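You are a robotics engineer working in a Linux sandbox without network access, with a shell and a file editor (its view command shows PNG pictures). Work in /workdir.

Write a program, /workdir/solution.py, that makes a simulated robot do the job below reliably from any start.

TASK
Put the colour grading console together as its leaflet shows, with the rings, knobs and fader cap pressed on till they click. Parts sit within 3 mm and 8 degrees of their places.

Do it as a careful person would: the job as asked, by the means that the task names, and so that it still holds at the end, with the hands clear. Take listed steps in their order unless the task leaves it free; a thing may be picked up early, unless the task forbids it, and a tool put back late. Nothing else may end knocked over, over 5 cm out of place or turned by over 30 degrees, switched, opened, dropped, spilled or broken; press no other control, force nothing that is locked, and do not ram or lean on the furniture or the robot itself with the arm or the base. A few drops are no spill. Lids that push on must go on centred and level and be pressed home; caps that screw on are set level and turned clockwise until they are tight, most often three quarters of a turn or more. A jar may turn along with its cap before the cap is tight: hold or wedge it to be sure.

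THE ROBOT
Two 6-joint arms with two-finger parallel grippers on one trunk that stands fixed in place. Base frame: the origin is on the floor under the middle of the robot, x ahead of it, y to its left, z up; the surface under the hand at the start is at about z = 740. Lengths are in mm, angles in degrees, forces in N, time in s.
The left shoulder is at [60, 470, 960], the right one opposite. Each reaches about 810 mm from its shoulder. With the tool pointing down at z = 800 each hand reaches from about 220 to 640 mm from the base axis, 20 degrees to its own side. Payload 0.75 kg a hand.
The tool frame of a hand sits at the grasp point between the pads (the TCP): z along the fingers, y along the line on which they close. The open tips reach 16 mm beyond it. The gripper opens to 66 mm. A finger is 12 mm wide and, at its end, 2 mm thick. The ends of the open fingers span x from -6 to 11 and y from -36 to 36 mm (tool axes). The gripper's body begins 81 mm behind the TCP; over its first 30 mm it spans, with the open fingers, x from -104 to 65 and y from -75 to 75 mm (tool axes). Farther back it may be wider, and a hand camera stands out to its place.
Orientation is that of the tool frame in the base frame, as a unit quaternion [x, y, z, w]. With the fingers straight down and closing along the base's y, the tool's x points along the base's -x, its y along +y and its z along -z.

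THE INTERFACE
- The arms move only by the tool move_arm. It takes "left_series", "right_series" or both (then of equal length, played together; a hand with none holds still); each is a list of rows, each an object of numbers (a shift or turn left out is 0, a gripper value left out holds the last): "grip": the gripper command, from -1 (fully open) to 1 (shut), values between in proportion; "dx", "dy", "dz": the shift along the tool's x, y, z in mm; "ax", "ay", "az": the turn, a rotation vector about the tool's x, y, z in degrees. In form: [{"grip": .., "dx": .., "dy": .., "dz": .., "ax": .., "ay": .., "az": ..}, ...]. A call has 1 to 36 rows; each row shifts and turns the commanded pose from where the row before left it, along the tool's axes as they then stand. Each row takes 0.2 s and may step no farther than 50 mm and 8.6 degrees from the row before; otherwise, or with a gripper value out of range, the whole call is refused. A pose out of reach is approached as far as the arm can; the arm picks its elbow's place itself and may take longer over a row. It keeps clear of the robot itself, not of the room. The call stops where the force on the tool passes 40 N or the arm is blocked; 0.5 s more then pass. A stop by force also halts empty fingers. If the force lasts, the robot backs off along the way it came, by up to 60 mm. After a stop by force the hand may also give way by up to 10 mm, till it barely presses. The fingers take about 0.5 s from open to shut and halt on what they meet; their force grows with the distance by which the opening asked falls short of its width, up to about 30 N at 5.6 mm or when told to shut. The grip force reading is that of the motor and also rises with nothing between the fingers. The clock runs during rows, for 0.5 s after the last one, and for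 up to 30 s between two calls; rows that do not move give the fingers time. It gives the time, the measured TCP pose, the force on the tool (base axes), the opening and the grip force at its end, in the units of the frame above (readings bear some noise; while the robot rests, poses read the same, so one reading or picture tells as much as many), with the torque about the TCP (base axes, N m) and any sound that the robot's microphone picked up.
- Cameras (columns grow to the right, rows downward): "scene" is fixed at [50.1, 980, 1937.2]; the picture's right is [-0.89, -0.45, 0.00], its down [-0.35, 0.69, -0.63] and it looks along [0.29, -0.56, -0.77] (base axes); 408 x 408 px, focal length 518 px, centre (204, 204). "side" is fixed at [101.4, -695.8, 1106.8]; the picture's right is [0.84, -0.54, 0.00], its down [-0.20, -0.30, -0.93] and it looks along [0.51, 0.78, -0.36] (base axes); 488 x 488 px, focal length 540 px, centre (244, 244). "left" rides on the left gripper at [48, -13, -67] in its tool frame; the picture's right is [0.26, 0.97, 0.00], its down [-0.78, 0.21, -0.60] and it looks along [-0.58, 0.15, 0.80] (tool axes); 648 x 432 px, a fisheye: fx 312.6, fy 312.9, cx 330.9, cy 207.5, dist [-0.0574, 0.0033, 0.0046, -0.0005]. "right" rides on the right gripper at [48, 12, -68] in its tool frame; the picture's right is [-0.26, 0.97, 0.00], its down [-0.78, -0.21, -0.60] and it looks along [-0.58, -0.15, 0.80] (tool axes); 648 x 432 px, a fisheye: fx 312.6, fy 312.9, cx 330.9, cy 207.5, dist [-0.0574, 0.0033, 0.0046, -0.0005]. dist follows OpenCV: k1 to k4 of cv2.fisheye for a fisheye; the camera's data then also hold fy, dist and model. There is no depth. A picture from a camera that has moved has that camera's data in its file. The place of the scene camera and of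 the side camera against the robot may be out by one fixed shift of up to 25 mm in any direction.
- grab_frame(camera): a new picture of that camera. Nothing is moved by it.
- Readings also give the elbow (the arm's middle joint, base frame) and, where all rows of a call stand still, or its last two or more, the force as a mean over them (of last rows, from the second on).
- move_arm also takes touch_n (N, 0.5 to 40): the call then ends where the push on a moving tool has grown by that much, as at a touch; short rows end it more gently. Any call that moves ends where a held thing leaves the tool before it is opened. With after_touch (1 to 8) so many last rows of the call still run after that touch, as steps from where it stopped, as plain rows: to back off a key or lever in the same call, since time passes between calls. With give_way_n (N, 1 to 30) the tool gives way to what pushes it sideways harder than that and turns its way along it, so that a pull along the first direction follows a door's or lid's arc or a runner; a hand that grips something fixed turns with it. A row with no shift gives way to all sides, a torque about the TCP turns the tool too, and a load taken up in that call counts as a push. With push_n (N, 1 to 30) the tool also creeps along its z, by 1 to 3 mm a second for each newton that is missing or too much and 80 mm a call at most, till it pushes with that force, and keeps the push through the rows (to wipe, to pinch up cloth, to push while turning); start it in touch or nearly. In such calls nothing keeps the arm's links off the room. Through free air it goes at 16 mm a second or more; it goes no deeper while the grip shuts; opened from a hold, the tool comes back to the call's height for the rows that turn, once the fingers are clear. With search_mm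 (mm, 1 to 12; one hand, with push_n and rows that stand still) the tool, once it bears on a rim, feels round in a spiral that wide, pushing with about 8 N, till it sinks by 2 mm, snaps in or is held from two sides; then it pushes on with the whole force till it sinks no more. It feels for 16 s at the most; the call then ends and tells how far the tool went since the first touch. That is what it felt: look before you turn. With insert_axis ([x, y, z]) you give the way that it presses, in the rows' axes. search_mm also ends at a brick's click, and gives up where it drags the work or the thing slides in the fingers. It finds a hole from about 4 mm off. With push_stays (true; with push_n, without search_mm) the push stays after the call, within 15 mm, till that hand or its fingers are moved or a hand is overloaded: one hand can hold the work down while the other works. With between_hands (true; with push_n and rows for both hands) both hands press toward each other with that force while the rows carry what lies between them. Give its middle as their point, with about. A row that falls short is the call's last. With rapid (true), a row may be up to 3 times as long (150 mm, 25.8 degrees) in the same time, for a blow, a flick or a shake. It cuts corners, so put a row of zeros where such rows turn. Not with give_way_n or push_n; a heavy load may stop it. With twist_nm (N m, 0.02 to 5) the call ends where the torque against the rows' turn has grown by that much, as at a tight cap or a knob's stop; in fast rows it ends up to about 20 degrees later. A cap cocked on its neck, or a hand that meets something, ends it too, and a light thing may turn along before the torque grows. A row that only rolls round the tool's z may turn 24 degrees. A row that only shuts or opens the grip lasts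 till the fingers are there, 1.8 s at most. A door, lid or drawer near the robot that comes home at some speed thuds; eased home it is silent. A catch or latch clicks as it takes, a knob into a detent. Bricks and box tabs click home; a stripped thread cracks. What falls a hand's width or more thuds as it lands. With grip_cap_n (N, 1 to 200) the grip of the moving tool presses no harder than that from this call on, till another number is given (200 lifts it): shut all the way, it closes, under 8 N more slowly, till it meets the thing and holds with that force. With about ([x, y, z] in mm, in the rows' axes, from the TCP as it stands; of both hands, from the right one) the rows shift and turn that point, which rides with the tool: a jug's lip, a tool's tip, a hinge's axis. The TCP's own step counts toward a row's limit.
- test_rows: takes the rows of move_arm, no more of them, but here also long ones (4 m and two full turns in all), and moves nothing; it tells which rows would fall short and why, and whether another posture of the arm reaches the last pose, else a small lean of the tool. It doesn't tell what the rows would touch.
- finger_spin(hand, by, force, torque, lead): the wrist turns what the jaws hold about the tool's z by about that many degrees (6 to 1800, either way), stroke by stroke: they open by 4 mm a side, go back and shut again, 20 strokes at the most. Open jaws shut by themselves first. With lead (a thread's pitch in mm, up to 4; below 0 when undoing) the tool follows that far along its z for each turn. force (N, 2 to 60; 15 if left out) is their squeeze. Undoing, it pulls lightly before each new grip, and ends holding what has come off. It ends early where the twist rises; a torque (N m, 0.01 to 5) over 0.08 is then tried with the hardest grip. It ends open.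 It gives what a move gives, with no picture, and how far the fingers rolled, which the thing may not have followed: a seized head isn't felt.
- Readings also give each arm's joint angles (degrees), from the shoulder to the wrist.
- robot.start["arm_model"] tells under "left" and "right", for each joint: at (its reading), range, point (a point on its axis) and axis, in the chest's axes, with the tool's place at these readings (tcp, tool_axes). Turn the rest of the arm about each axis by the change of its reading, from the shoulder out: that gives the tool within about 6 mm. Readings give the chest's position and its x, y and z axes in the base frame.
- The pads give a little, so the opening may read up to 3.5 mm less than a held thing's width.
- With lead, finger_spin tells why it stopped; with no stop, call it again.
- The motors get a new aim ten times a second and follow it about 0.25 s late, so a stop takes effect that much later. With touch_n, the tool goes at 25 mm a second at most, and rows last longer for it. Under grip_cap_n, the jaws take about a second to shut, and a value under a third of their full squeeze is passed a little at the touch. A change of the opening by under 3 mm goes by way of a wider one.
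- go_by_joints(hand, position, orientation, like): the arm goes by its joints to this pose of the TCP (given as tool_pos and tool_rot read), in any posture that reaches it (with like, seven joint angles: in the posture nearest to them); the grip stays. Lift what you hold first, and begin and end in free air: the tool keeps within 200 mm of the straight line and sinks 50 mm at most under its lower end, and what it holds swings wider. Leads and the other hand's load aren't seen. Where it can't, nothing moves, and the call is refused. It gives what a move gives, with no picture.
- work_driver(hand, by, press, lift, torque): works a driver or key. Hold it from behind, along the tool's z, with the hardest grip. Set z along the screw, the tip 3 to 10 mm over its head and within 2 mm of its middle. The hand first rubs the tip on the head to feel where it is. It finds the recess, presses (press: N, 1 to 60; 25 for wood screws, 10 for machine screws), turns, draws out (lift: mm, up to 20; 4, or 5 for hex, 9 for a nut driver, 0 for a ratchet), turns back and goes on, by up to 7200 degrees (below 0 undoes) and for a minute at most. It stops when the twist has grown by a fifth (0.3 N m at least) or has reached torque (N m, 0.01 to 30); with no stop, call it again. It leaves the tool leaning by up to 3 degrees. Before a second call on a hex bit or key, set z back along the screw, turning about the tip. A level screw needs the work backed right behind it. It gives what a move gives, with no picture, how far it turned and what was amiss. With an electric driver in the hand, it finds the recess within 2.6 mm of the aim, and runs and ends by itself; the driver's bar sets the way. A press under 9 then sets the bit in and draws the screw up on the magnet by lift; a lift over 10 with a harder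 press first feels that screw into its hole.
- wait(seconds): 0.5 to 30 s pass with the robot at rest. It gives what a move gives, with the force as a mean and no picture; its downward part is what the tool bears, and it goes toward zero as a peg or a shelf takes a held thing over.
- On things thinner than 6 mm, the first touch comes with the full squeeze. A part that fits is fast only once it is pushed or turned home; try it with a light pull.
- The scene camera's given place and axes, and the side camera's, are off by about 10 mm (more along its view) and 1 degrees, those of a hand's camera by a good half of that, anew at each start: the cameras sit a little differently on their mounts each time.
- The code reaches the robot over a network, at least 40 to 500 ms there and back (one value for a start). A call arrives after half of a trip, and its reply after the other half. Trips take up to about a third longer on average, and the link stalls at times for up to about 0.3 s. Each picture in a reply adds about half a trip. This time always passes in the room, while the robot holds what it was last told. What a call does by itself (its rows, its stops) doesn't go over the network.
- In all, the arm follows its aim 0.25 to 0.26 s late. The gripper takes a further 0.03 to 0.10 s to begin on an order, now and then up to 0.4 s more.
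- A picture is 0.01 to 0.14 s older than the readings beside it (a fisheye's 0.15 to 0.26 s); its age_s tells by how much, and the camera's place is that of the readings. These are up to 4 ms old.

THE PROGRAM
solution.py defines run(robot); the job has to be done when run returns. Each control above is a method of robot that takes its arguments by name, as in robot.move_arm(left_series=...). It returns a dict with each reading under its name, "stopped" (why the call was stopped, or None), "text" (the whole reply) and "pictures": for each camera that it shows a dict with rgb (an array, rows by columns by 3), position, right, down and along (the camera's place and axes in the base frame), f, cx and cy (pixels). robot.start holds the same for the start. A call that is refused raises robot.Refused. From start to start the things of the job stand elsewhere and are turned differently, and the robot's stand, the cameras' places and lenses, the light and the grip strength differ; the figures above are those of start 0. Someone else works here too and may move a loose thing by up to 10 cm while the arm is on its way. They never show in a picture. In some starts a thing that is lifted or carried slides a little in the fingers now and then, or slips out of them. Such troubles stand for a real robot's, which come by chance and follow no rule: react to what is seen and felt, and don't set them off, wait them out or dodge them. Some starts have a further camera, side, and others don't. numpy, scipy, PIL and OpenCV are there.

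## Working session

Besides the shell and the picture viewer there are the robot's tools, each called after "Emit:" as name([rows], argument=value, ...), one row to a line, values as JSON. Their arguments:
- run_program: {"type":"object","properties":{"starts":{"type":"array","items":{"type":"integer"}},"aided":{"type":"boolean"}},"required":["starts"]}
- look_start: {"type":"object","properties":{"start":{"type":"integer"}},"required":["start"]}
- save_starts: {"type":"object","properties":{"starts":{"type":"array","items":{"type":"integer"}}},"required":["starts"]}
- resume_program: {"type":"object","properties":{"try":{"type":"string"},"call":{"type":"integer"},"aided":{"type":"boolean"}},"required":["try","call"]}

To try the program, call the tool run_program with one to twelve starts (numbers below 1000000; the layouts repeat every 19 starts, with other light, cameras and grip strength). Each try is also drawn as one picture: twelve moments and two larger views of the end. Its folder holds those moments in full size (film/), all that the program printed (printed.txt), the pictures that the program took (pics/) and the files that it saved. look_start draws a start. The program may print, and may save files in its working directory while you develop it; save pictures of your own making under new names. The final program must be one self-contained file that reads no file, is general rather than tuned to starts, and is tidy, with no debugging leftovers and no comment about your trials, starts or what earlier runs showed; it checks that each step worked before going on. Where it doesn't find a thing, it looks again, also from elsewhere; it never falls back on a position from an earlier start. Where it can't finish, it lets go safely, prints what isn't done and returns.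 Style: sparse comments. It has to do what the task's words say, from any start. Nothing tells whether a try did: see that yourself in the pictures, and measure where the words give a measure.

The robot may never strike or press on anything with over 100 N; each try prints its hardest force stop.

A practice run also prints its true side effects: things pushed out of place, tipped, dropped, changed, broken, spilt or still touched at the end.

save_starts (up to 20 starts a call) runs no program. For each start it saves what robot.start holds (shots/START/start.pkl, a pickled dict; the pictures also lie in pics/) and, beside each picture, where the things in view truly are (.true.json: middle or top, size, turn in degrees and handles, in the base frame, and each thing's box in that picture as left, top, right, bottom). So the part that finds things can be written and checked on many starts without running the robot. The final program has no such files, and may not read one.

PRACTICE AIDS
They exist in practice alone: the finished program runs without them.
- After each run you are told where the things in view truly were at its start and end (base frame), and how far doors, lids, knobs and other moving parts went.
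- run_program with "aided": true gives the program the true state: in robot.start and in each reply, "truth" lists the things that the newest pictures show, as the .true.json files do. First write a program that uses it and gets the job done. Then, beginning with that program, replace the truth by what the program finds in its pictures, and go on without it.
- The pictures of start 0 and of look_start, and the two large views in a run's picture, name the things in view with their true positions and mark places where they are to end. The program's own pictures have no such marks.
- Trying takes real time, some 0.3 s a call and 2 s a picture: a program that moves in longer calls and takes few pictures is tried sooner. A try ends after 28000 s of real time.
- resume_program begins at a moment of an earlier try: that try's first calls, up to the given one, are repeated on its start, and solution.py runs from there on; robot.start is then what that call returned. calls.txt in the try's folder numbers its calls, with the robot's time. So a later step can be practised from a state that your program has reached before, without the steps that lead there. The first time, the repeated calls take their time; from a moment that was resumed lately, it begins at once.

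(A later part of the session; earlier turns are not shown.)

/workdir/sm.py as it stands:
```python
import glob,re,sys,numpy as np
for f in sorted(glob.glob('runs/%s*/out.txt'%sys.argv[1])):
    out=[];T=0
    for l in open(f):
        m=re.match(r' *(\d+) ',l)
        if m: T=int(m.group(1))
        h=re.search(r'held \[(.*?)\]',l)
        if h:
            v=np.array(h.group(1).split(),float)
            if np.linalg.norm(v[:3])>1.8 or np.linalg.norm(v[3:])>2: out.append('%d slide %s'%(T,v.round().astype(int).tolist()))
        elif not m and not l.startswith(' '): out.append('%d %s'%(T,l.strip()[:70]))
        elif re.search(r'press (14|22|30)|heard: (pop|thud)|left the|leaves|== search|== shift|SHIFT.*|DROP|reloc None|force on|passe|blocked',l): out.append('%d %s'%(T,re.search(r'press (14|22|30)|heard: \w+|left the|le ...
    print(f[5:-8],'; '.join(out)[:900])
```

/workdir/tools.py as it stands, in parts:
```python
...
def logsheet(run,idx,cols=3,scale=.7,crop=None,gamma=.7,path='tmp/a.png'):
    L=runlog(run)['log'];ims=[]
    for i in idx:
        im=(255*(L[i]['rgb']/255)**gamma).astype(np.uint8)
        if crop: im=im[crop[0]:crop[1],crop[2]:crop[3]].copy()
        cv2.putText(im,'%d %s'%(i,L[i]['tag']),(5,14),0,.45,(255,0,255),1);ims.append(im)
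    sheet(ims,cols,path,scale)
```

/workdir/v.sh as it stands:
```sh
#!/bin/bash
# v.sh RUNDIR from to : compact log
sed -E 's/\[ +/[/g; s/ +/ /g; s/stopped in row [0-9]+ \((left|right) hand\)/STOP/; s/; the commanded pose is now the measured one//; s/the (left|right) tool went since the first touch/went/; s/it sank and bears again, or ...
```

Emit:
run_program(starts=[141,142,143,144,145,146,147,148,149,150,151,152])

```text
start 141: the program ran to its end; ended at 459 s after 366 calls; force stops 10, the hardest at 40 N; side effects: gp knob green is still touched; picture: runs/020_start141/film.png
truly, at the start (base frame, mm): grading console case middle [514.0, -92.0, 763.0], turned -94.0 degrees; trackball middle [451.0, 113.0, 765.0], turned -84.0 degrees; trackball middle [521.0, 121.0, 765.0], turned -84.0 degrees; trackball middle [590.0, 128.0, 765.0], turned -84.0 degrees; black trackball ring middle [696.0, -292.0, 749.0], turned 81.0 degrees; grey trackball ring middle [328.0, -227.0, 749.0], turned 108.0 degrees; white trackball ring middle [544.0, -352.0, 749.0], turned 70.0 degrees; red trim knob middle [507.0, 217.0, 749.0], turned 80.0 degrees; green trim knob middle [550.0, 208.0, 749.0], turned 104.0 degrees; blue trim knob middle [434.0, 233.0, 749.0], turned 60.0 degrees; yellow fader cap middle [611.0, 225.0, 749.0], turned -6.0 degrees; ball rest middle [521.0, 121.0, 744.0], turned -84.0 degrees; brass thumb nut middle [440.0, -475.0, 747.0], turned 90.0 degrees
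truly, at the end (base frame, mm): grading console case middle [503.0, -101.0, 763.0], turned -93.0 degrees; trackball middle [467.0, -195.0, 783.0], turned -103.0 degrees; trackball middle [472.0, -100.0, 783.0], turned -99.0 degrees; trackball middle [477.0, -5.0, 783.0], turned -97.0 degrees; black trackball ring middle [478.0, -4.0, 781.0], turned 113.0 degrees; grey trackball ring middle [473.0, -99.0, 781.0], turned 107.0 degrees; white trackball ring middle [468.0, -194.0, 781.0], turned 91.0 degrees; red trim knob middle [561.0, 14.0, 784.0], turned 68.0 degrees; green trim knob middle [551.0, -48.0, 795.0], turned 38.0 degrees; blue trim knob middle [434.0, 233.0, 749.0], turned 60.0 degrees; yellow fader cap middle [611.0, 225.0, 749.0], turned -6.0 degrees; ball rest middle [518.0, 121.0, 744.0], turned -84.0 degrees; grading console leaflet middle [785.0, -5.0, 873.0], turned -98.0 degrees; red film gate middle [575.0, -468.0, 760.0], turned -5.0 degrees; brass thumb nut middle [500.0, -475.0, 747.0], turned 90.0 degrees; brass thumb nut middle [440.0, -475.0, 747.0], turned 90.0 degrees

start 142: the program ran to its end; ended at 526 s after 477 calls; force stops 0; side effects: none; picture: runs/020_start142/film.png
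truly, at the start (base frame, mm): grading console case middle [497.0, -95.0, 763.0], turned -100.0 degrees; trackball middle [466.0, 133.0, 765.0], turned -93.0 degrees; trackball middle [536.0, 129.0, 765.0], turned -93.0 degrees; trackball middle [606.0, 125.0, 765.0], turned -93.0 degrees; black trackball ring middle [664.0, -211.0, 749.0], turned 92.0 degrees; grey trackball ring middle [402.0, -321.0, 749.0], turned 83.0 degrees; white trackball ring middle [563.0, -322.0, 749.0], turned 62.0 degrees; red trim knob middle [506.0, 234.0, 749.0], turned 115.0 degrees; green trim knob middle [573.0, 190.0, 749.0], turned 77.0 degrees; blue trim knob middle [352.0, 87.0, 749.0], turned 87.0 degrees; yellow fader cap middle [683.0, 172.0, 749.0], turned -43.0 degrees; ball rest middle [536.0, 129.0, 744.0], turned -93.0 degrees; brass thumb nut middle [440.0, -475.0, 747.0], turned 90.0 degrees
truly, at the end (base frame, mm): grading console case middle [497.0, -95.0, 763.0], turned -100.0 degrees; trackball middle [451.0, -183.0, 783.0], turned -112.0 degrees; trackball middle [467.0, -89.0, 783.0], turned -117.0 degrees; trackball middle [485.0, 4.0, 783.0], turned -116.0 degrees; black trackball ring middle [484.0, 4.0, 781.0], turned 117.0 degrees; grey trackball ring middle [468.0, -90.0, 781.0], turned 102.0 degrees; white trackball ring middle [451.0, -183.0, 781.0], turned 82.0 degrees; red trim knob middle [569.0, 12.0, 784.0], turned 101.0 degrees; green trim knob middle [561.0, -35.0, 784.0], turned 31.0 degrees; blue trim knob middle [552.0, -82.0, 784.0], turned 64.0 degrees; yellow fader cap middle [529.0, -210.0, 784.0], turned -100.0 degrees; white guide roller middle [433.0, -540.0, 752.0], turned -90.0 degrees; brass thumb nut middle [440.0, -475.0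, 747.0], turned 90.0 degrees; white guide roller middle [491.0, -540.0, 752.0], turned -90.0 degrees; brass thumb nut middle [500.0, -475.0, 747.0], turned 90.0 degrees; steel sprocket middle [556.0, -540.0, 752.0], turned -65.0 degrees

start 143: the program ran to its end; ended at 829 s after 591 calls; force stops 1, the hardest at 40 N; side effects: none; picture: runs/020_start143/film.png
truly, at the start (base frame, mm): grading console case middle [504.0, -103.0, 763.0], turned -96.0 degrees; trackball middle [485.0, 121.0, 765.0], turned -93.0 degrees; trackball middle [555.0, 117.0, 765.0], turned -93.0 degrees; trackball middle [625.0, 113.0, 765.0], turned -93.0 degrees; black trackball ring middle [657.0, -262.0, 749.0], turned 61.0 degrees; grey trackball ring middle [352.0, -240.0, 749.0], turned 86.0 degrees; white trackball ring middle [486.0, -305.0, 749.0], turned 90.0 degrees; red trim knob middle [400.0, 143.0, 749.0], turned 54.0 degrees; green trim knob middle [583.0, 200.0, 749.0], turned 84.0 degrees; blue trim knob middle [501.0, 222.0, 749.0], turned 53.0 degrees; yellow fader cap middle [674.0, 196.0, 749.0], turned 6.0 degrees
truly, at the end (base frame, mm): grading console case middle [503.0, -103.0, 763.0], turned -95.0 degrees; trackball middle [465.0, -195.0, 783.0], turned -121.0 degrees; trackball middle [474.0, -100.0, 783.0], turned -112.0 degrees; trackball middle [482.0, -6.0, 783.0], turned -116.0 degrees; black trackball ring middle [482.0, -6.0, 781.0], turned 90.0 degrees; grey trackball ring middle [473.0, -101.0, 781.0], turned 90.0 degrees; white trackball ring middle [465.0, -195.0, 781.0], turned 104.0 degrees; red trim knob middle [566.0, 9.0, 784.0], turned 45.0 degrees; green trim knob middle [561.0, -39.0, 784.0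], turned 41.0 degrees; blue trim knob middle [557.0, -86.0, 784.0], turned -2.0 degrees; yellow fader cap middle [545.0, -216.0, 784.0], turned -95.0 degrees; white guide roller middle [433.0, -540.0, 752.0], turned -90.0 degrees; brass thumb nut middle [440.0, -475.0, 747.0], turned 90.0 degrees; white guide roller middle [491.0, -540.0, 752.0], turned -90.0 degrees; brass thumb nut middle [500.0, -475.0, 747.0], turned 90.0 degrees; steel sprocket middle [556.0, -540.0, 752.0], turned -65.0 degrees

start 144: the program ran to its end; ended at 626 s after 523 calls; force stops 0; side effects: none; picture: runs/020_start144/film.png
truly, at the start (base frame, mm): grading console case middle [477.0, -95.0, 763.0], turned -79.0 degrees; trackball middle [477.0, 122.0, 765.0], turned -89.0 degrees; trackball middle [547.0, 124.0, 765.0], turned -89.0 degrees; trackball middle [617.0, 126.0, 765.0], turned -89.0 degrees; black trackball ring middle [651.0, -289.0, 749.0], turned 92.0 degrees; grey trackball ring middle [419.0, -325.0, 749.0], turned 91.0 degrees; white trackball ring middle [565.0, -334.0, 749.0], turned 74.0 degrees; red trim knob middle [488.0, 204.0, 749.0], turned 104.0 degrees; green trim knob middle [542.0, 187.0, 749.0], turned 104.0 degrees; blue trim knob middle [549.0, 237.0, 749.0], turned 57.0 degrees; yellow fader cap middle [688.0, 210.0, 749.0], turned -5.0 degrees; ball rest middle [547.0, 124.0, 744.0], turned -89.0 degrees; brass thumb nut middle [440.0, -475.0, 747.0], turned 90.0 degrees; brass thumb nut middle [500.0, -475.0, 747.0], turned 90.0 degrees; red film gate middle [575.0, -468.0, 760.0], turned -5.0 degrees; white guide roller middle [433.0, -540.0, 752.0], turned -90.0 degrees
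truly, at the end (base frame, mm): grading console case middle [470.0, -87.0, 763.0], turned -82.0 degrees; trackball middle [453.0, -185.0, 783.0], turned -118.0 degrees; trackball middle [427.0, 3.0, 783.0], turned -107.0 degrees; trackball middle [440.0, -91.0, 783.0], turned -166.0 degrees; black trackball ring middle [427.0, 3.0, 781.0], turned 129.0 degrees; grey trackball ring middle [440.0, -91.0, 781.0], turned 110.0 degrees; white trackball ring middle [453.0, -185.0, 781.0], turned 90.0 degrees; red trim knob middle [505.0, 37.0, 784.0], turned 92.0 degrees; green trim knob middle [512.0, -10.0, 784.0], turned 119.0 degrees; blue trim knob middle [518.0, -58.0, 784.0], turned -4.0 degrees; yellow fader cap middle [536.0, -187.0, 784.0], turned -82.0 degrees; brass thumb nut middle [440.0, -475.0, 747.0], turned 90.0 degrees; white guide roller middle [433.0, -540.0, 752.0], turned -90.0 degrees; white guide roller middle [491.0, -540.0, 752.0], turned -90.0 degrees; brass thumb nut middle [500.0, -475.0, 747.0], turned 90.0 degrees; steel sprocket middle [556.0, -540.0, 752.0], turned -65.0 degrees

start 145: the program ran to its end; ended at 584 s after 483 calls; force stops 0; side effects: none; picture: runs/020_start145/film.png
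truly, at the start (base frame, mm): grading console case middle [488.0, -106.0, 763.0], turned -94.0 degrees; trackball middle [531.0, 129.0, 765.0], turned -99.0 degrees; trackball middle [600.0, 118.0, 765.0], turned -99.0 degrees; trackball middle [669.0, 107.0, 765.0], turned -99.0 degrees; black trackball ring middle [676.0, -240.0, 749.0], turned 95.0 degrees; grey trackball ring middle [326.0, -256.0, 749.0], turned 85.0 degrees; white trackball ring middle [585.0, -328.0, 749.0], turned 110.0 degrees; red trim knob middle [439.0, 228.0, 749.0], turned 72.0 degrees; green trim knob middle [540.0, 236.0, 749.0], turned 112.0 degrees; blue trim knob middle [413.0, 95.0, 749.0], turned 67.0 degrees; yellow fader cap middle [620.0, 224.0, 749.0], turned -30.0 degrees; ball rest middle [600.0, 118.0, 744.0], turned -99.0 degrees
truly, at the end (base frame, mm): grading console case middle [488.0, -106.0, 763.0], turned -94.0 degrees; trackball middle [452.0, -199.0, 783.0], turned -123.0 degrees; trackball middle [458.0, -104.0, 783.0], turned -120.0 degrees; trackball middle [464.0, -9.0, 783.0], turned -120.0 degrees; black trackball ring middle [465.0, -9.0, 781.0], turned 124.0 degrees; grey trackball ring middle [458.0, -104.0, 781.0], turned 89.0 degrees; white trackball ring middle [452.0, -199.0, 781.0], turned 129.0 degrees; red trim knob middle [548.0, 8.0, 784.0], turned 63.0 degrees; green trim knob middle [545.0, -40.0, 784.0], turned 62.0 degrees; blue trim knob middle [541.0, -88.0, 784.0], turned 47.0 degrees; yellow fader cap middle [533.0, -217.0, 784.0], turned -93.0 degrees; white guide roller middle [433.0, -540.0, 752.0], turned -90.0 degrees; brass thumb nut middle [440.0, -475.0, 747.0], turned 90.0 degrees; white guide roller middle [491.0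, -540.0, 752.0], turned -90.0 degrees; brass thumb nut middle [500.0, -475.0, 747.0], turned 90.0 degrees; steel sprocket middle [556.0, -540.0, 752.0], turned -65.0 degrees

start 146: the program ran to its end; ended at 627 s after 494 calls; force stops 0; side effects: none; picture: runs/020_start146/film.png
truly, at the start (base frame, mm): grading console case middle [537.0, -87.0, 763.0], turned -77.0 degrees; trackball middle [391.0, 128.0, 765.0], turned -89.0 degrees; trackball middle [461.0, 129.0, 765.0], turned -89.0 degrees; trackball middle [531.0, 131.0, 765.0], turned -89.0 degrees; black trackball ring middle [613.0, -308.0, 749.0], turned 73.0 degrees; grey trackball ring middle [320.0, -198.0, 749.0], turned 74.0 degrees; white trackball ring middle [447.0, -331.0, 749.0], turned 124.0 degrees; red trim knob middle [488.0, 190.0, 749.0], turned 105.0 degrees; green trim knob middle [620.0, 181.0, 749.0], turned 81.0 degrees; blue trim knob middle [374.0, 61.0, 749.0], turned 51.0 degrees; yellow fader cap middle [633.0, 138.0, 749.0], turned 14.0 degrees; ball rest middle [461.0, 129.0, 744.0], turned -89.0 degrees; brass thumb nut middle [440.0, -475.0, 747.0], turned 90.0 degrees; brass thumb nut middle [500.0, -475.0, 747.0], turned 90.0 degrees; red film gate middle [575.0, -468.0, 760.0], turned -5.0 degrees
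truly, at the end (base frame, mm): grading console case middle [530.0, -79.0, 763.0], turned -80.0 degrees; trackball middle [500.0, -85.0, 783.0], turned -100.0 degrees; trackball middle [516.0, -178.0, 783.0], turned -57.0 degrees; trackball middle [484.0, 10.0, 783.0], turned -107.0 degrees; black trackball ring middle [484.0, 9.0, 781.0], turned 97.0 degrees; grey trackball ring middle [500.0, -84.0, 781.0], turned 64.0 degrees; white trackball ring middle [516.0, -178.0, 781.0], turned 133.0 degrees; red trim knob middle [561.0, 46.0, 784.0], turned 98.0 degrees; green trim knob middle [569.0, -1.0, 784.0], turned 57.0 degrees; blue trim knob middle [577.0, -49.0, 784.0], turned 32.0 degrees; yellow fader cap middle [599.0, -177.0, 784.0], turned -80.0 degrees; white guide roller middle [433.0, -540.0, 752.0], turned -90.0 degrees; brass thumb nut middle [440.0, -475.0, 747.0], turned 90.0 degrees; white guide roller middle [491.0, -540.0, 752.0], turned -90.0 degrees; brass thumb nut middle [500.0, -475.0, 747.0], turned 90.0 degrees; steel sprocket middle [556.0, -540.0, 752.0], turned -65.0 degrees

start 147: the program ran to its end; ended at 739 s after 521 calls; force stops 1, the hardest at 40 N; side effects: none; picture: runs/020_start147/film.png
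truly, at the start (base frame, mm): grading console case middle [540.0, -93.0, 763.0], turned -101.0 degrees; trackball middle [460.0, 122.0, 765.0], turned -87.0 degrees; trackball middle [530.0, 126.0, 765.0], turned -87.0 degrees; trackball middle [600.0, 129.0, 765.0], turned -87.0 degrees; black trackball ring middle [629.0, -321.0, 749.0], turned 68.0 degrees; grey trackball ring middle [390.0, -324.0, 749.0], turned 99.0 degrees; white trackball ring middle [487.0, -326.0, 749.0], turned 81.0 degrees; red trim knob middle [523.0, 213.0, 749.0], turned 79.0 degrees; green trim knob middle [643.0, 187.0, 749.0], turned 73.0 degrees; blue trim knob middle [384.0, 110.0, 749.0], turned 82.0 degrees; yellow fader cap middle [601.0, 230.0, 749.0], turned -12.0 degrees; ball rest middle [530.0, 126.0, 744.0], turned -87.0 degrees; brass thumb nut middle [440.0, -475.0, 747.0], turned 90.0 degrees; brass thumb nut middle [500.0, -475.0, 747.0], turned 90.0 degrees; red film gate middle [575.0, -468.0, 760.0], turned -5.0 degrees; white guide roller middle [433.0, -540.0, 752.0], turned -90.0 degrees
truly, at the end (base frame, mm): grading console case middle [540.0, -93.0, 763.0], turned -102.0 degrees; trackball middle [492.0, -180.0, 783.0], turned -103.0 degrees; trackball middle [511.0, -86.0, 783.0], turned -101.0 degrees; trackball middle [530.0, 7.0, 783.0], turned -103.0 degrees; black trackball ring middle [530.0, 7.0, 781.0], turned 99.0 degrees; grey trackball ring middle [511.0, -87.0, 781.0], turned 115.0 degrees; white trackball ring middle [492.0, -180.0, 781.0], turned 95.0 degrees; red trim knob middle [615.0, 13.0, 784.0], turned 68.0 degrees; green trim knob middle [605.0, -34.0, 784.0], turned 19.0 degrees; blue trim knob middle [595.0, -81.0, 784.0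], turned 58.0 degrees; yellow fader cap middle [569.0, -209.0, 784.0], turned -102.0 degrees; white guide roller middle [433.0, -540.0, 752.0], turned -90.0 degrees; brass thumb nut middle [440.0, -475.0, 747.0], turned 90.0 degrees; white guide roller middle [491.0, -540.0, 752.0], turned -90.0 degrees; brass thumb nut middle [500.0, -475.0, 747.0], turned 90.0 degrees; steel sprocket middle [556.0, -540.0, 752.0], turned -65.0 degrees

start 148: the program ran to its end; ended at 1331 s after 777 calls; force stops 1, the hardest at 40 N; side effects: none; picture: runs/020_start148/film.png
truly, at the start (base frame, mm): grading console case middle [502.0, -99.0, 763.0], turned -87.0 degrees; trackball middle [382.0, 111.0, 765.0], turned -83.0 degrees; trackball middle [452.0, 119.0, 765.0], turned -83.0 degrees; trackball middle [521.0, 128.0, 765.0], turned -83.0 degrees; black trackball ring middle [693.0, -286.0, 749.0], turned 69.0 degrees; grey trackball ring middle [316.0, -211.0, 749.0], turned 87.0 degrees; white trackball ring middle [589.0, -312.0, 749.0], turned 61.0 degrees; red trim knob middle [502.0, 200.0, 749.0], turned 100.0 degrees; green trim knob middle [628.0, 87.0, 749.0], turned 90.0 degrees; blue trim knob middle [545.0, 236.0, 749.0], turned 88.0 degrees; yellow fader cap middle [679.0, 134.0, 749.0], turned -12.0 degrees; ball rest middle [452.0, 119.0, 744.0], turned -83.0 degrees; brass thumb nut middle [440.0, -475.0, 747.0], turned 90.0 degrees; brass thumb nut middle [500.0, -475.0, 747.0], turned 90.0 degrees; red film gate middle [575.0, -468.0, 760.0], turned -5.0 degrees; white guide roller middle [433.0, -540.0, 752.0], turned -90.0 degrees
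truly, at the end (base frame, mm): grading console case middle [501.0, -99.0, 763.0], turned -87.0 degrees; trackball middle [476.0, -195.0, 783.0], turned -110.0 degrees; trackball middle [471.0, -100.0, 783.0], turned -95.0 degrees; trackball middle [467.0, -6.0, 783.0], turned -95.0 degrees; black trackball ring middle [466.0, -6.0, 781.0], turned 102.0 degrees; grey trackball ring middle [471.0, -101.0, 781.0], turned 84.0 degrees; white trackball ring middle [476.0, -195.0, 781.0], turned 77.0 degrees; red trim knob middle [514.0, 192.0, 749.0], turned 84.0 degrees; green trim knob middle [628.0, 87.0, 749.0], turned 90.0 degrees; blue trim knob middle [545.0, 236.0, 749.0], turned 88.0 degrees; yellow fader cap middle [679.0, 134.0, 749.0], turned -12.0 degrees; brass thumb nut middle [440.0, -475.0, 747.0], turned 90.0 degrees; white guide roller middle [433.0, -540.0, 752.0], turned -90.0 degrees; white guide roller middle [491.0, -540.0, 752.0], turned -90.0 degrees; brass thumb nut middle [500.0, -475.0, 747.0], turned 90.0 degrees; steel sprocket middle [556.0, -540.0, 752.0], turned -65.0 degrees

start 149: the program ran to its end; ended at 717 s after 478 calls; force stops 0; side effects: none; picture: runs/020_start149/film.png
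truly, at the start (base frame, mm): grading console case middle [514.0, -94.0, 763.0], turned -86.0 degrees; trackball middle [433.0, 112.0, 765.0], turned -85.0 degrees; trackball middle [503.0, 118.0, 765.0], turned -85.0 degrees; trackball middle [573.0, 124.0, 765.0], turned -85.0 degrees; black trackball ring middle [613.0, -331.0, 749.0], turned 94.0 degrees; grey trackball ring middle [443.0, -341.0, 749.0], turned 87.0 degrees; white trackball ring middle [533.0, -333.0, 749.0], turned 83.0 degrees; red trim knob middle [521.0, 219.0, 749.0], turned 97.0 degrees; green trim knob middle [645.0, 168.0, 749.0], turned 103.0 degrees; blue trim knob middle [352.0, 88.0, 749.0], turned 89.0 degrees; yellow fader cap middle [616.0, 223.0, 749.0], turned -21.0 degrees; brass thumb nut middle [440.0, -475.0, 747.0], turned 90.0 degrees; brass thumb nut middle [500.0, -475.0, 747.0], turned 90.0 degrees; red film gate middle [575.0, -468.0, 760.0], turned -5.0 degrees; white guide roller middle [433.0, -540.0, 752.0], turned -90.0 degrees; white guide roller middle [491.0, -540.0, 752.0], turned -90.0 degrees
truly, at the end (base frame, mm): grading console case middle [514.0, -94.0, 763.0], turned -86.0 degrees; trackball middle [484.0, -97.0, 783.0], turned -108.0 degrees; trackball middle [491.0, -191.0, 783.0], turned -96.0 degrees; trackball middle [476.0, -2.0, 783.0], turned -97.0 degrees; black trackball ring middle [477.0, -2.0, 781.0], turned 128.0 degrees; grey trackball ring middle [484.0, -97.0, 781.0], turned 109.0 degrees; white trackball ring middle [491.0, -191.0, 781.0], turned 99.0 degrees; red trim knob middle [557.0, 27.0, 784.0], turned 83.0 degrees; green trim knob middle [560.0, -21.0, 784.0], turned 29.0 degrees; blue trim knob middle [564.0,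 -68.0, 784.0], turned 66.0 degrees; yellow fader cap middle [574.0, -198.0, 784.0], turned -86.0 degrees; white guide roller middle [433.0, -540.0, 752.0], turned -90.0 degrees; brass thumb nut middle [440.0, -475.0, 747.0], turned 90.0 degrees; white guide roller middle [491.0, -540.0, 752.0], turned -90.0 degrees; brass thumb nut middle [500.0, -475.0, 747.0], turned 90.0 degrees; steel sprocket middle [556.0, -540.0, 752.0], turned -65.0 degrees

start 150: the program ran to its end; ended at 644 s after 508 calls; force stops 0; side effects: none; picture: runs/020_start150/film.png
truly, at the start (base frame, mm): grading console case middle [503.0, -95.0, 763.0], turned -86.0 degrees; trackball middle [421.0, 109.0, 765.0], turned -85.0 degrees; trackball middle [491.0, 114.0, 765.0], turned -85.0 degrees; trackball middle [561.0, 120.0, 765.0], turned -85.0 degrees; black trackball ring middle [672.0, -313.0, 749.0], turned 67.0 degrees; grey trackball ring middle [357.0, -313.0, 749.0], turned 122.0 degrees; white trackball ring middle [514.0, -306.0, 749.0], turned 69.0 degrees; red trim knob middle [525.0, 201.0, 749.0], turned 91.0 degrees; green trim knob middle [614.0, 181.0, 749.0], turned 78.0 degrees; blue trim knob middle [439.0, 215.0, 749.0], turned 114.0 degrees; yellow fader cap middle [610.0, 229.0, 749.0], turned -14.0 degrees; ball rest middle [491.0, 114.0, 744.0], turned -85.0 degrees; brass thumb nut middle [440.0, -475.0, 747.0], turned 90.0 degrees; brass thumb nut middle [500.0, -475.0, 747.0], turned 90.0 degrees; red film gate middle [575.0, -468.0, 760.0], turned -5.0 degrees; white guide roller middle [433.0, -540.0, 752.0], turned -90.0 degrees
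truly, at the end (base frame, mm): grading console case middle [503.0, -95.0, 763.0], turned -86.0 degrees; trackball middle [474.0, -97.0, 783.0], turned -103.0 degrees; trackball middle [480.0, -192.0, 783.0], turned -41.0 degrees; trackball middle [467.0, -2.0, 783.0], turned -89.0 degrees; black trackball ring middle [467.0, -3.0, 781.0], turned 105.0 degrees; grey trackball ring middle [474.0, -97.0, 781.0], turned 136.0 degrees; white trackball ring middle [480.0, -192.0, 781.0], turned 83.0 degrees; red trim knob middle [547.0, 26.0, 784.0], turned 78.0 degrees; green trim knob middle [551.0, -22.0, 784.0], turned 38.0 degrees; blue trim knob middle [554.0, -70.0, 784.0], turned 70.0 degrees; yellow fader cap middle [563.0, -200.0, 784.0], turned -87.0 degrees; brass thumb nut middle [440.0, -475.0, 747.0], turned 90.0 degrees; white guide roller middle [433.0, -540.0, 752.0], turned -90.0 degrees; white guide roller middle [491.0, -540.0, 752.0], turned -90.0 degrees; brass thumb nut middle [500.0, -475.0, 747.0], turned 90.0 degrees; steel sprocket middle [556.0, -540.0, 752.0], turned -65.0 degrees

start 151: the program ran to its end; ended at 1348 s after 831 calls; force stops 1, the hardest at 40 N; side effects: none; picture: runs/020_start151/film.png
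truly, at the start (base frame, mm): grading console case middle [553.0, -89.0, 763.0], turned -93.0 degrees; trackball middle [445.0, 120.0, 765.0], turned -90.0 degrees; trackball middle [515.0, 120.0, 765.0], turned -90.0 degrees; trackball middle [585.0, 120.0, 765.0], turned -90.0 degrees; black trackball ring middle [619.0, -326.0, 749.0], turned 121.0 degrees; grey trackball ring middle [374.0, -216.0, 749.0], turned 60.0 degrees; white trackball ring middle [519.0, -344.0, 749.0], turned 106.0 degrees; red trim knob middle [382.0, 102.0, 749.0], turned 64.0 degrees; green trim knob middle [632.0, 177.0, 749.0], turned 62.0 degrees; blue trim knob middle [456.0, 193.0, 749.0], turned 108.0 degrees; yellow fader cap middle [529.0, 232.0, 749.0], turned -19.0 degrees
truly, at the end (base frame, mm): grading console case middle [553.0, -89.0, 763.0], turned -93.0 degrees; trackball middle [523.0, -88.0, 783.0], turned -92.0 degrees; trackball middle [518.0, -183.0, 783.0], turned -92.0 degrees; trackball middle [529.0, 7.0, 783.0], turned -78.0 degrees; black trackball ring middle [529.0, 7.0, 781.0], turned 151.0 degrees; grey trackball ring middle [523.0, -88.0, 781.0], turned 61.0 degrees; white trackball ring middle [518.0, -183.0, 781.0], turned 122.0 degrees; red trim knob middle [388.0, 106.0, 749.0], turned 58.0 degrees; green trim knob middle [632.0, 177.0, 749.0], turned 62.0 degrees; blue trim knob middle [456.0, 193.0, 749.0], turned 108.0 degrees; yellow fader cap middle [529.0, 232.0, 749.0], turned -19.0 degrees; white guide roller middle [433.0, -540.0, 752.0], turned -90.0 degrees; brass thumb nut middle [440.0, -475.0, 747.0], turned 90.0 degrees; white guide roller middle [491.0, -540.0, 752.0], turned -90.0 degrees; brass thumb nut middle [500.0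, -475.0, 747.0], turned 90.0 degrees; steel sprocket middle [556.0, -540.0, 752.0], turned -65.0 degrees

start 152: the program ran to its end; ended at 797 s after 498 calls; force stops 0; side effects: none; picture: runs/020_start152/film.png
truly, at the start (base frame, mm): grading console case middle [488.0, -100.0, 763.0], turned -84.0 degrees; trackball middle [504.0, 117.0, 765.0], turned -93.0 degrees; trackball middle [574.0, 113.0, 765.0], turned -93.0 degrees; trackball middle [644.0, 110.0, 765.0], turned -93.0 degrees; black trackball ring middle [636.0, -288.0, 749.0], turned 94.0 degrees; grey trackball ring middle [399.0, -315.0, 749.0], turned 110.0 degrees; white trackball ring middle [539.0, -308.0, 749.0], turned 102.0 degrees; red trim knob middle [434.0, 145.0, 749.0], turned 115.0 degrees; green trim knob middle [571.0, 234.0, 749.0], turned 87.0 degrees; blue trim knob middle [523.0, 242.0, 749.0], turned 87.0 degrees; yellow fader cap middle [658.0, 182.0, 749.0], turned 6.0 degrees
truly, at the end (base frame, mm): grading console case middle [488.0, -100.0, 763.0], turned -84.0 degrees; trackball middle [468.0, -198.0, 783.0], turned -120.0 degrees; trackball middle [448.0, -9.0, 783.0], turned -109.0 degrees; trackball middle [457.0, -104.0, 783.0], turned -154.0 degrees; black trackball ring middle [448.0, -9.0, 781.0], turned 126.0 degrees; grey trackball ring middle [458.0, -103.0, 781.0], turned 128.0 degrees; white trackball ring middle [468.0, -198.0, 781.0], turned 117.0 degrees; red trim knob middle [527.0, 23.0, 784.0], turned 112.0 degrees; green trim knob middle [532.0, -25.0, 784.0], turned -31.0 degrees; blue trim knob middle [537.0, -73.0, 784.0], turned 29.0 degrees; yellow fader cap middle [551.0, -202.0, 784.0], turned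 -84.0 degrees; white guide roller middle [433.0, -540.0, 752.0], turned -90.0 degrees; brass thumb nut middle [440.0, -475.0, 747.0], turned 90.0 degrees; white guide roller middle [491.0, -540.0, 752.0], turned -90.0 degrees; brass thumb nut middle [500.0, -475.0, 747.0], turned 90.0 degrees; steel sprocket middle [556.0, -540.0, 752.0], turned -65.0 degrees
```

```bash
cd /workdir && python sm.py 020 | cut -c1-900
```

```text
020_start141 106 right trackball: the fingers missed it; 438 force on; 438 green knob: stopped in row 4 (right hand): the force on the tool passe; 440 force on; 440 green knob: stopped in row 3 (right hand): the force on the tool passe; 442 force on; 442 green knob: stopped in row 3 (right hand): the force on the tool passe; 444 force on; 444 green knob: stopped in row 3 (right hand): the force on the tool passe; 447 force on; 447 green knob: stopped in row 3 (right hand): the force on the tool passe; 449 force on; 449 green knob: stopped in row 3 (right hand): the force on the tool passe; 451 force on; 451 green knob: stopped in row 3 (right hand): the force on the tool passe; 453 force on; 453 green knob: stopped in row 3 (right hand): the force on the tool passe; 453 Stopped: the green knob can't be put in; 455 force on; 455 right hand: stopped in row 3 (right hand): the force on the 
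020_start142 181 left trackball: the fingers missed it; 442 search fader cap; 521 The console is assembled.
020_start143 108 reloc None; 391 shift; 405 force on; 406 SHIFT failed stopped in row 13 (left hand): the force on the tool passed its limit at 40 N (the readings are from after the stop); the commanded pose is now the measured one; 475 red knob: its seat is out of this hand's reach; 582 reloc None; 642 press 14; 824 The console is assembled.
020_start144 134 slide [-1, 0, 5, 0, 0, 0]; 330 shift; 345 SHIFT right [-18.9  37.8   0.    0.    0.    0. ] [-18.9  37.8   0. ]; 371 red knob: its seat is out of this hand's reach; 400 red knob: the fingers missed it; 526 search fader cap; 622 The console is assembled.
020_start145 194 slide [-6, 0, 5, 0, 0, 0]; 360 press 14; 467 reloc None; 580 The console is assembled.
020_start146 350 shift; 366 SHIFT right [-21.   36.7   0.    0.    0.    0. ] [-21.   36.7   0. ]; 391 red knob: its seat is out of this hand's reach; 622 The console is assembled.
020_start147 159 right trackball: it isn't gripped squarely; 409 shift; 419 force on; 420 SHIFT failed stopped in row 14 (right hand): the force on the tool passed its limit at 40 N (the readings are from after the stop); the commanded pose is now the measured one; 448 red knob: its seat is out of this hand's reach; 734 The console is assembled.
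020_start148 300 shift; 313 force on; 314 SHIFT failed stopped in row 11 (left hand): the force on the tool passed its limit at 40 N (the readings are from after the stop); the commanded pose is now the measured one; 413 red knob: it can't be lined up with its seat; 540 red knob: it can't be lined up with its seat; 665 red knob: it can't be lined up with its seat; 798 red knob: it can't be lined up with its seat; 921 red knob: it can't be lined up with its seat; 930 slide [-7, 1, 3, 0, 0, 0]; 1044 red knob: it can't be lined up with its seat; 1169 red knob: it can't be lined up with its seat; 1302 red knob: it can't be lined up with its seat; 1302 Stopped: the red knob can't be put in; 1321 Not done: red knob, green knob, blue knob, fader cap
020_start149 711 The console is assembled.
020_start150 382 press 14; 464 press 14; 639 The console is assembled.
020_start151 330 shift; 343 force on; 344 SHIFT failed stopped in row 14 (left hand): the force on the tool passed its limit at 40 N (the readings are from after the stop); the commanded pose is now the measured one; 452 red knob: it can't be lined up with its seat; 576 red knob: it can't be lined up with its seat; 695 red knob: it can't be lined up with its seat; 761 slide [-2, -2, 5, 0, 0, 0]; 827 red knob: it can't be lined up with its seat; 882 slide [-2, 0, 3, 0, 0, 0]; 944 red knob: it can't be lined up with its seat; 1062 red knob: it can't be lined up with its seat; 1189 red knob: it can't be lined up with its seat; 1318 red knob: it can't be lined up with its seat; 1318 Stopped: the red knob can't be put in; 1336 Not done: red knob, green knob, blue knob, fader cap
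020_start152 791 The console is assembled.
```

```bash
cd /workdir && ./v.sh 020_start141 375 445 230
```

```text
 379 #66 bottom [-0.0 -0.3 0.4 -0.0 -0.0 0.0 ] mis 0.17 vis 1.00 tool [1.1 0.8 10.2]
 383 #67 held [0.1 -0.1 0.2 -0.0 -0.1 -0.0 ] share 0.78 op 20.8
 388 #68 held [-0.2 0.0 0.3 0.0 -0.1 0.0 ] share 0.92 op 20.8
 395 press 2 [0.2 -0.1 -0.5] True
 398 leg right cost 16 tilt 29 w 22 head -107 -125 [340.0 0.0 740.4] -> [571.5 -23.3 773.8] 0.2s
 408 #69 reloc 3.2
 415 #70 bottom [0.1 -0.3 0.3 -0.0 0.0 0.0 ] mis 0.11 vis 1.00 tool [2.8 -1.4 9.8]
 419 #71 held [1.0 0.1 0.5 0.0 -0.0 0.0 ] share 0.92 op 21.2
 423 #72 held [0.0 0.0 -0.0 0.0 0.0 0.0] share 0.90 op 21.2
 423 #72 con [1.0 -1.2 0.7 0.1] hits 56 0.89 part off [2.7 -2.6 46.4]
 428 #73 held [0.0 -0.0 -0.1 0.0 0.0 0.0 ] share 0.90 op 21.2
 428 #73 con [-0.1 0.3 0.7 -0.2] hits 52 0.93 part off [-0.5 0.5 16.9]
 428 seek (14, 5) call 344
 436 r went: [2.5, 3.6, -8.0] | STOP: sank op 20.5 at [572.3 -24.8 795.8] F [0.4 -0.8 3.1]
 436 seat error [3.9 5.0 1.5] False
 438 r STOP: the force on the tool passed its limit at 40 N (the readings are from after the stop) op 20.3 at [571.4 -25.6 798.4] F [3.7 2.2 0.7]
green knob: STOP: the force on the tool passed its limit at 40 N (the readings are from after the stop)
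 440 r STOP: the force on the tool passed its limit at 40 N (the readings are from after the stop) op 20.3 at [569.9 -26.6 801.4] F [2.0 1.6 1.2]
green knob: STOP: the force on the tool passed its limit at 40 N (the readings are from after the stop)
 442 r STOP: the force on the tool passed its limit at 40 N (the readings are from after the stop) op 20.3 at [568.5 -27.6 801.2] F [3.5 4.3 1.6]
green knob: STOP: the force on the tool passed its limit at 40 N (the readings are from after the stop)
 444 r STOP: the force on the tool passed its limit at 40 N (the readings are from after the stop) op 20.3 at [567.7 -29.0 800.6] F [-0.2 -0.1 1.5]
green knob: STOP: the force on the tool passed its limit at 40 N (the readings are from after the stop)
```

```bash
cd /workdir && ./v.sh 020_start148 295 420 200 | head -60; cat c_console.py
```

```text
 296 r went: [0.0, -0.9, -0.8] | heard: snap | STOP: sank op 56.7 at [476.7 -200.6 794.7] F [3.9 2.8 5.3]
 296 seat error [0.5 -0.1 0.1] True
 300 #56 con [0.1 0.2 -0.1 0.0 ] hits 86 0.80 part off 
 300 exam [0.1 -0.2 0.1] mis 0.33
 300 #56 seated white ring True
 300 == shift_console red knob call 245
 313 l STOP: the force on the tool passed its limit at 40 N (the readings are from after the stop) op 0.0 at [461.5 59.7 776.0 ] F [8.8 -8.8 3.7]
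 314 SHIFT failed STOP: the force on the tool passed its limit at 40 N (the readings are from after the stop)
 314 == install red knob call 252
 314 leg left cost 21 tilt 35 w 22 head 135 120 [504.6 200.6 740.5] -> [541.7 -23.3 775.2] 0.1s
 318 #57 reloc 5.1
 325 #58 bottom [0.3 0.2 0.3 0.0 -0.0 0.0 ] mis 0.22 vis 1.00 tool [6.2 -0.6 9.5]
 329 #59 held [0.2 1.1 0.2 0.0 -0.0 0.0 ] share 0.69 op 21.0
 333 #60 held [0.6 -0.8 0.3 0.0 -0.0 0.0 ] share 0.61 op 21.0
 333 #60 con False part off [-1.1 5.9 40.1]
 342 #61 held [0.1 -0.1 -0.0 0.0 -0.0 0.0 ] share 0.71 op 21.0
 342 #61 con False part off [-1.8 4.7 128.0 ]
 349 #62 held [0.1 0.0 -0.3 -0.0 0.0 -0.0 ] share 0.73 op 21.0
 349 #62 con False part off [1.6 -0.0 52.8]
 357 #63 held [0.1 -0.0 0.1 -0.0 0.0 -0.0 ] share 0.80 op 21.0
 357 #63 con False part off [1.5 0.1 139.8]
 364 #64 held [0.0 -0.1 -0.3 -0.0 0.0 -0.0 ] share 0.74 op 21.0
 364 #64 con False part off [-0.4 -0.0 53.9]
 371 #65 held [0.1 0.0 -0.2 -0.0 0.0 -0.0 ] share 0.73 op 21.0
 371 #65 con False part off [-2.0 -1.1 142.1]
 378 #66 held [0.1 0.0 -0.1 -0.0 0.0 -0.0 ] share 0.98 op 21.0
 378 #66 con False part off [1.1 0.3 54.4]
 386 #67 held [-0.1 -0.0 -0.1 -0.0 0.0 -0.0 ] share 0.90 op 20.4
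 386 #67 con False part off [1.1 -0.9 143.3]
 392 #68 held [0.0 0.0 0.0 -0.0 0.1 -0.0 ] share 0.85 op 20.4
 392 #68 con False part off [1.5 0.5 54.5]
 400 #69 held [0.0 -0.0 -0.0 -0.0 0.1 -0.0 ] share 0.95 op 20.4
 400 #69 con False part off [1.1 -0.3 142.8]
 406 #70 held [0.0 -0.0 -0.0 -0.0 0.0 -0.0] share 0.87 op 20.4
 406 #70 con False part off [1.4 0.3 51.8]
 413 #71 held [0.1 0.0 -0.1 -0.0 0.0 -0.0 ] share 0.92 op 20.4
 413 #71 con False part off [-0.9 0.2 140.4]
red knob: it can't be lined up with its seat
# ---------------------------------------------------------------- the console
# Its frame: origin in the middle of the face, x towards HIGHLIGHTS, y towards the knobs.

FACE_HEIGHT = 32.0
CASE = (149.4, 83.7)
SOCKETS = [vec(-95, -30, 0), vec(0, -30, 0), vec(95, -30, 0)]
SHAFTS = {"red": vec(-118, 52, 0), "green": vec(-70, 52, 0), "blue": vec(-22, 52, 0)}
FADER = vec(108, 52, 0)
POST_HEIGHT = 14.0
DISC, COLLAR = 14.54, 22.5
DISPLAY = (8.92, 71.24, 36.83, 66.99)
LABELS = {"grey": (-36.0, 36.0, -79.0, -64.1), "white": (58.8, 130.8, -79.0, -64.1)}
PAINT = {"face": vec(84, 88, 104), "red": vec(185, 55, 48), "green": vec(62, 120, 75), "blue": vec(60, 90, 150),
         "display": vec(60, 57, 56), "white": vec(205, 200, 190), "grey": vec(130, 126, 124),
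         "collar": vec(32, 30, 30), "table": vec(140, 165, 135)}


def console_edges(eye):
    """Points on the edges seen from `eye`, with their outward directions and contrasts."""
    found = []

    def add(points, outward, contrast):
        found.append((points, np.broadcast_to(outward, points.shape), np.broadcast_to(contrast, points.shape)))

    def box(x0, x1, y0, y1, nx, ny, paint):
        for y, s in ((y0, -1), (y1, 1)):
            add(span((x0 + 1.5, y, 0), (x1 - 1.5, y, 0), nx), vec(0, s, 0), PAINT[paint] - PAINT["face"])
        for x, s in ((x0, -1), (x1, 1)):
            add(span((x, y0 + 1.5, 0), (x, y1 - 1.5, 0), ny), vec(s, 0, 0), PAINT[paint] - PAINT["face"])

    for colour, middle in SHAFTS.items():
        add(middle + DISC * circle(32), circle(32), PAINT[colour] - PAINT["face"])
    box(*DISPLAY, 16, 9, "display")
    for paint, corners in LABELS.items():
        box(*corners, 14, 4, paint)
    for s in (-1, 1):
        for y0, y1 in ((31, 44), (62, 74)):
            x = FADER[0] + 0.14 + 1.75 * s
            add(span((x, y0, 0), (x, y1, 0), 4), vec(s, 0, 0), PAINT["display"] - PAINT["face"])
    for middle in SOCKETS:
        points = middle + COLLAR * circle(36)
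        far = ((eye - points) * circle(36)).sum(1) < 0
        add(points + np.outer(far, 1.9 * UP), circle(36), PAINT["collar"] - PAINT["face"])
    for a, b, out, n in (((-140, 83.2), (140, 83.2), (0, 1), 40), ((-140, -84.2), (140, -84.2), (0, -1), 40),
                         ((CASE[0], -78), (CASE[0], 78), (1, 0), 24), ((-CASE[0], -78), (-CASE[0], 78), (-1, 0), 24)):
        if (eye[:2] - a) @ out < 0:
            add(span((*a, -1.75), (*b, -1.75), n), vec(*out, 0), vec(-0.5, -1, 0.8))
    return [np.vstack(column) for column in zip(*found)]


class ConsoleFit:
    """The camera's pose in the console's frame, from the edges in one picture."""

    def __init__(self, picture, camera, reaches, hidden):
        x = np.zeros(6)
        self.camera, self.info, self.hits, self.share, self.stray = camera, np.zeros((6, 6)), 0, 0.0, 0.0
        for reach in reaches:
            now = nudge(camera, x)
            points, outward, contrast = console_edges(now[0])
            at, normals = picture.normals(points, np.cross(UP, outward), outward, now)
            seen = picture.shows(at) & ~hidden(points, now[0])
            edge, good = find_edges(picture.rgb, at, normals, reach, contrast)
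            good &= seen
            if good.sum() < 20:
                return
            x, miss, info = robust_fit(
                lambda v: ((picture.pixels(points[good], nudge(camera, v)) - edge[good]) * normals[good]).sum(1),
                x, 0.02 * vec(1, 1, 1, 3, 3, 3), max(0.35, reach / 6), np.zeros(6))
        self.camera, self.info, self.stray = nudge(camera, x), info, np.linalg.norm(x[:3])
        self.hits = int((abs(miss) < 0.7).sum())
        self.share = self.hits / seen.sum()

    def sound(self):
        """Fewer edges will do where they lie just as expected."""
        return (self.hits >= 60 and self.share > 0.55 or self.hits >= 30 and self.share > 0.75
                or self.hits >= 30 and self.share > 0.48 and self.stray < 5)


def contrasts(rgb):
    """Brightness and two colour differences, all free of the exposure."""
    log = np.log(rgb + 12.0)
    return np.stack([log.mean(-1) * 0.6, log[..., 1] - log[..., 2], log[..., 0] - log[..., 1]], -1).astype(np.float32)


def console_guesses(picture, camera, count=4):
    """Likely poses of the console, from matching a drawing of it to the view from above."""
    cell = 4.0
    xs, ys = np.arange(0, 1000, cell), np.arange(-600, 500, cell)
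    view, seen = picture.from_above(camera, TABLE + FACE_HEIGHT, xs, ys)
    view, seen = contrasts(view), seen.astype(np.float32)
    side = np.arange(-50, 51) * cell
    grid = np.stack(np.meshgrid(side, side, indexing="ij"), -1)
    guesses = []
    for yaw in range(-180, 180, 5):
        x, y = np.moveaxis(grid @ turn([0, 0, yaw])[:2, :2], -1, 0)
        drawing = np.where(((abs(x) < CASE[0]) & (abs(y) < CASE[1]))[..., None], PAINT["face"], PAINT["table"])
        for paint, (x0, x1, y0, y1) in [("display", DISPLAY), *LABELS.items()]:
            drawing[(x > x0) & (x < x1) & (y > y0) & (y < y1)] = PAINT[paint]
        for paint, middle, radius in [(c, m, DISC) for c, m in SHAFTS.items()] + [("collar", m, COLLAR) for m in SOCKETS]:
            drawing[np.hypot(x - middle[0], y - middle[1]) < radius] = PAINT[paint]
        inside = ((abs(x) < CASE[0] + 22) & (abs(y) < CASE[1] + 22)).astype(np.float32)
        drawing = cv2.GaussianBlur(contrasts(drawing), (0, 0), 1.0) * inside[..., None]

        def match(a, b):
            return cv2.filter2D(a, -1, b, borderType=cv2.BORDER_CONSTANT)

        n = match(seen, inside) + 1.0
        both, own, other = 0.0, match(seen * (view ** 2).sum(-1), inside), match(seen, (drawing ** 2).sum(-1))
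        for k in range(3):
            a, b = match(seen * view[..., k], inside), match(seen, drawing[..., k])
            both = both + match(seen * view[..., k], drawing[..., k]) - a * b / n
            own, other = own - a * a / n, other - b * b / n
        score = both / np.sqrt(np.maximum(own, 5) * np.maximum(other, 5)) * np.minimum(1, 2.2 * n / inside.sum())
        i, j = np.unravel_index(score.argmax(), score.shape)
        guesses.append((score[i, j], xs[i], ys[j], yaw))
    return [flat_pose(x, y, TABLE + FACE_HEIGHT, yaw) for _, x, y, yaw in sorted(guesses, reverse=True)[:count]]


def seek_console(picture, camera, console, hidden):
    """Fits the console near where it is expected, else wherever it is."""
    fits = []
    if console is not None:
        expected = chain(inverse(console), camera)
        for reaches in ((4, 3, 2), (14, 10, 6, 4, 2.5, 2)):
            fits.append(ConsoleFit(picture, expected, reaches, hidden))
            if fits[-1].sound() and fits[-1].share > 0.7:
                return fits[-1]
    for guess in console_guesses(picture, camera):
        fits.append(ConsoleFit(picture, chain(inverse(guess), camera), (16, 12, 10, 7, 5, 3, 2.5, 2), hidden))
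    return max(fits, key=lambda fit: (fit.sound(), fit.hits))
```

```bash
cd /workdir && ./v.sh 020_start141 445 470 200 | grep -v "^green"; ls runs/020_start141/film; python -c "
from tools import *
logsheet('020_start141',[70,71,72,73],cols=2,scale=1)"
```

```text
 447 r STOP: the force on the tool passed its limit at 40 N (the readings are from after the stop) op 20.3 at [566.5 -29.5 802.4] F [-2.8 -2.0 1.8]
 449 r STOP: the force on the tool passed its limit at 40 N (the readings are from after the stop) op 20.3 at [565.0 -31.2 801.7] F [-13.3 -9.5 -0.8]
 451 r STOP: the force on the tool passed its limit at 40 N (the readings are from after the stop) op 20.3 at [563.6 -32.2 801.5] F [0.1 0.3 0.8]
 453 r STOP: the force on the tool passed its limit at 40 N (the readings are from after the stop) op 20.3 at [562.2 -33.1 800.7] F [-1.7 -1.3 0.3]
Stopped: the green knob can't be put in
 455 r STOP: the force on the tool passed its limit at 40 N (the readings are from after the stop) op 20.3 at [561.1 -34.0 799.6] F [0.4 1.0 -0.2]
right hand: STOP: the force on the tool passed its limit at 40 N (the readings are from after the stop)
 458 r STOP: the force on the tool passed its limit at 40 N (the readings are from after the stop) op 20.3 at [553.2 -49.1 810.4] F [-10.2 -7.2 -0.9]
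right hand: STOP: the force on the tool passed its limit at 40 N (the readings are from after the stop)
Not done: green knob, blue knob, fader cap
 459 END
 459 cpu 28.730551288 pics 74 calls 366
00_0s.png
01_24s.png
02_56s.png
03_83s.png
04_110s.png
05_138s.png
06_162s.png
07_201s.png
08_253s.png
09_313s.png
10_392s.png
11_459s.png
```

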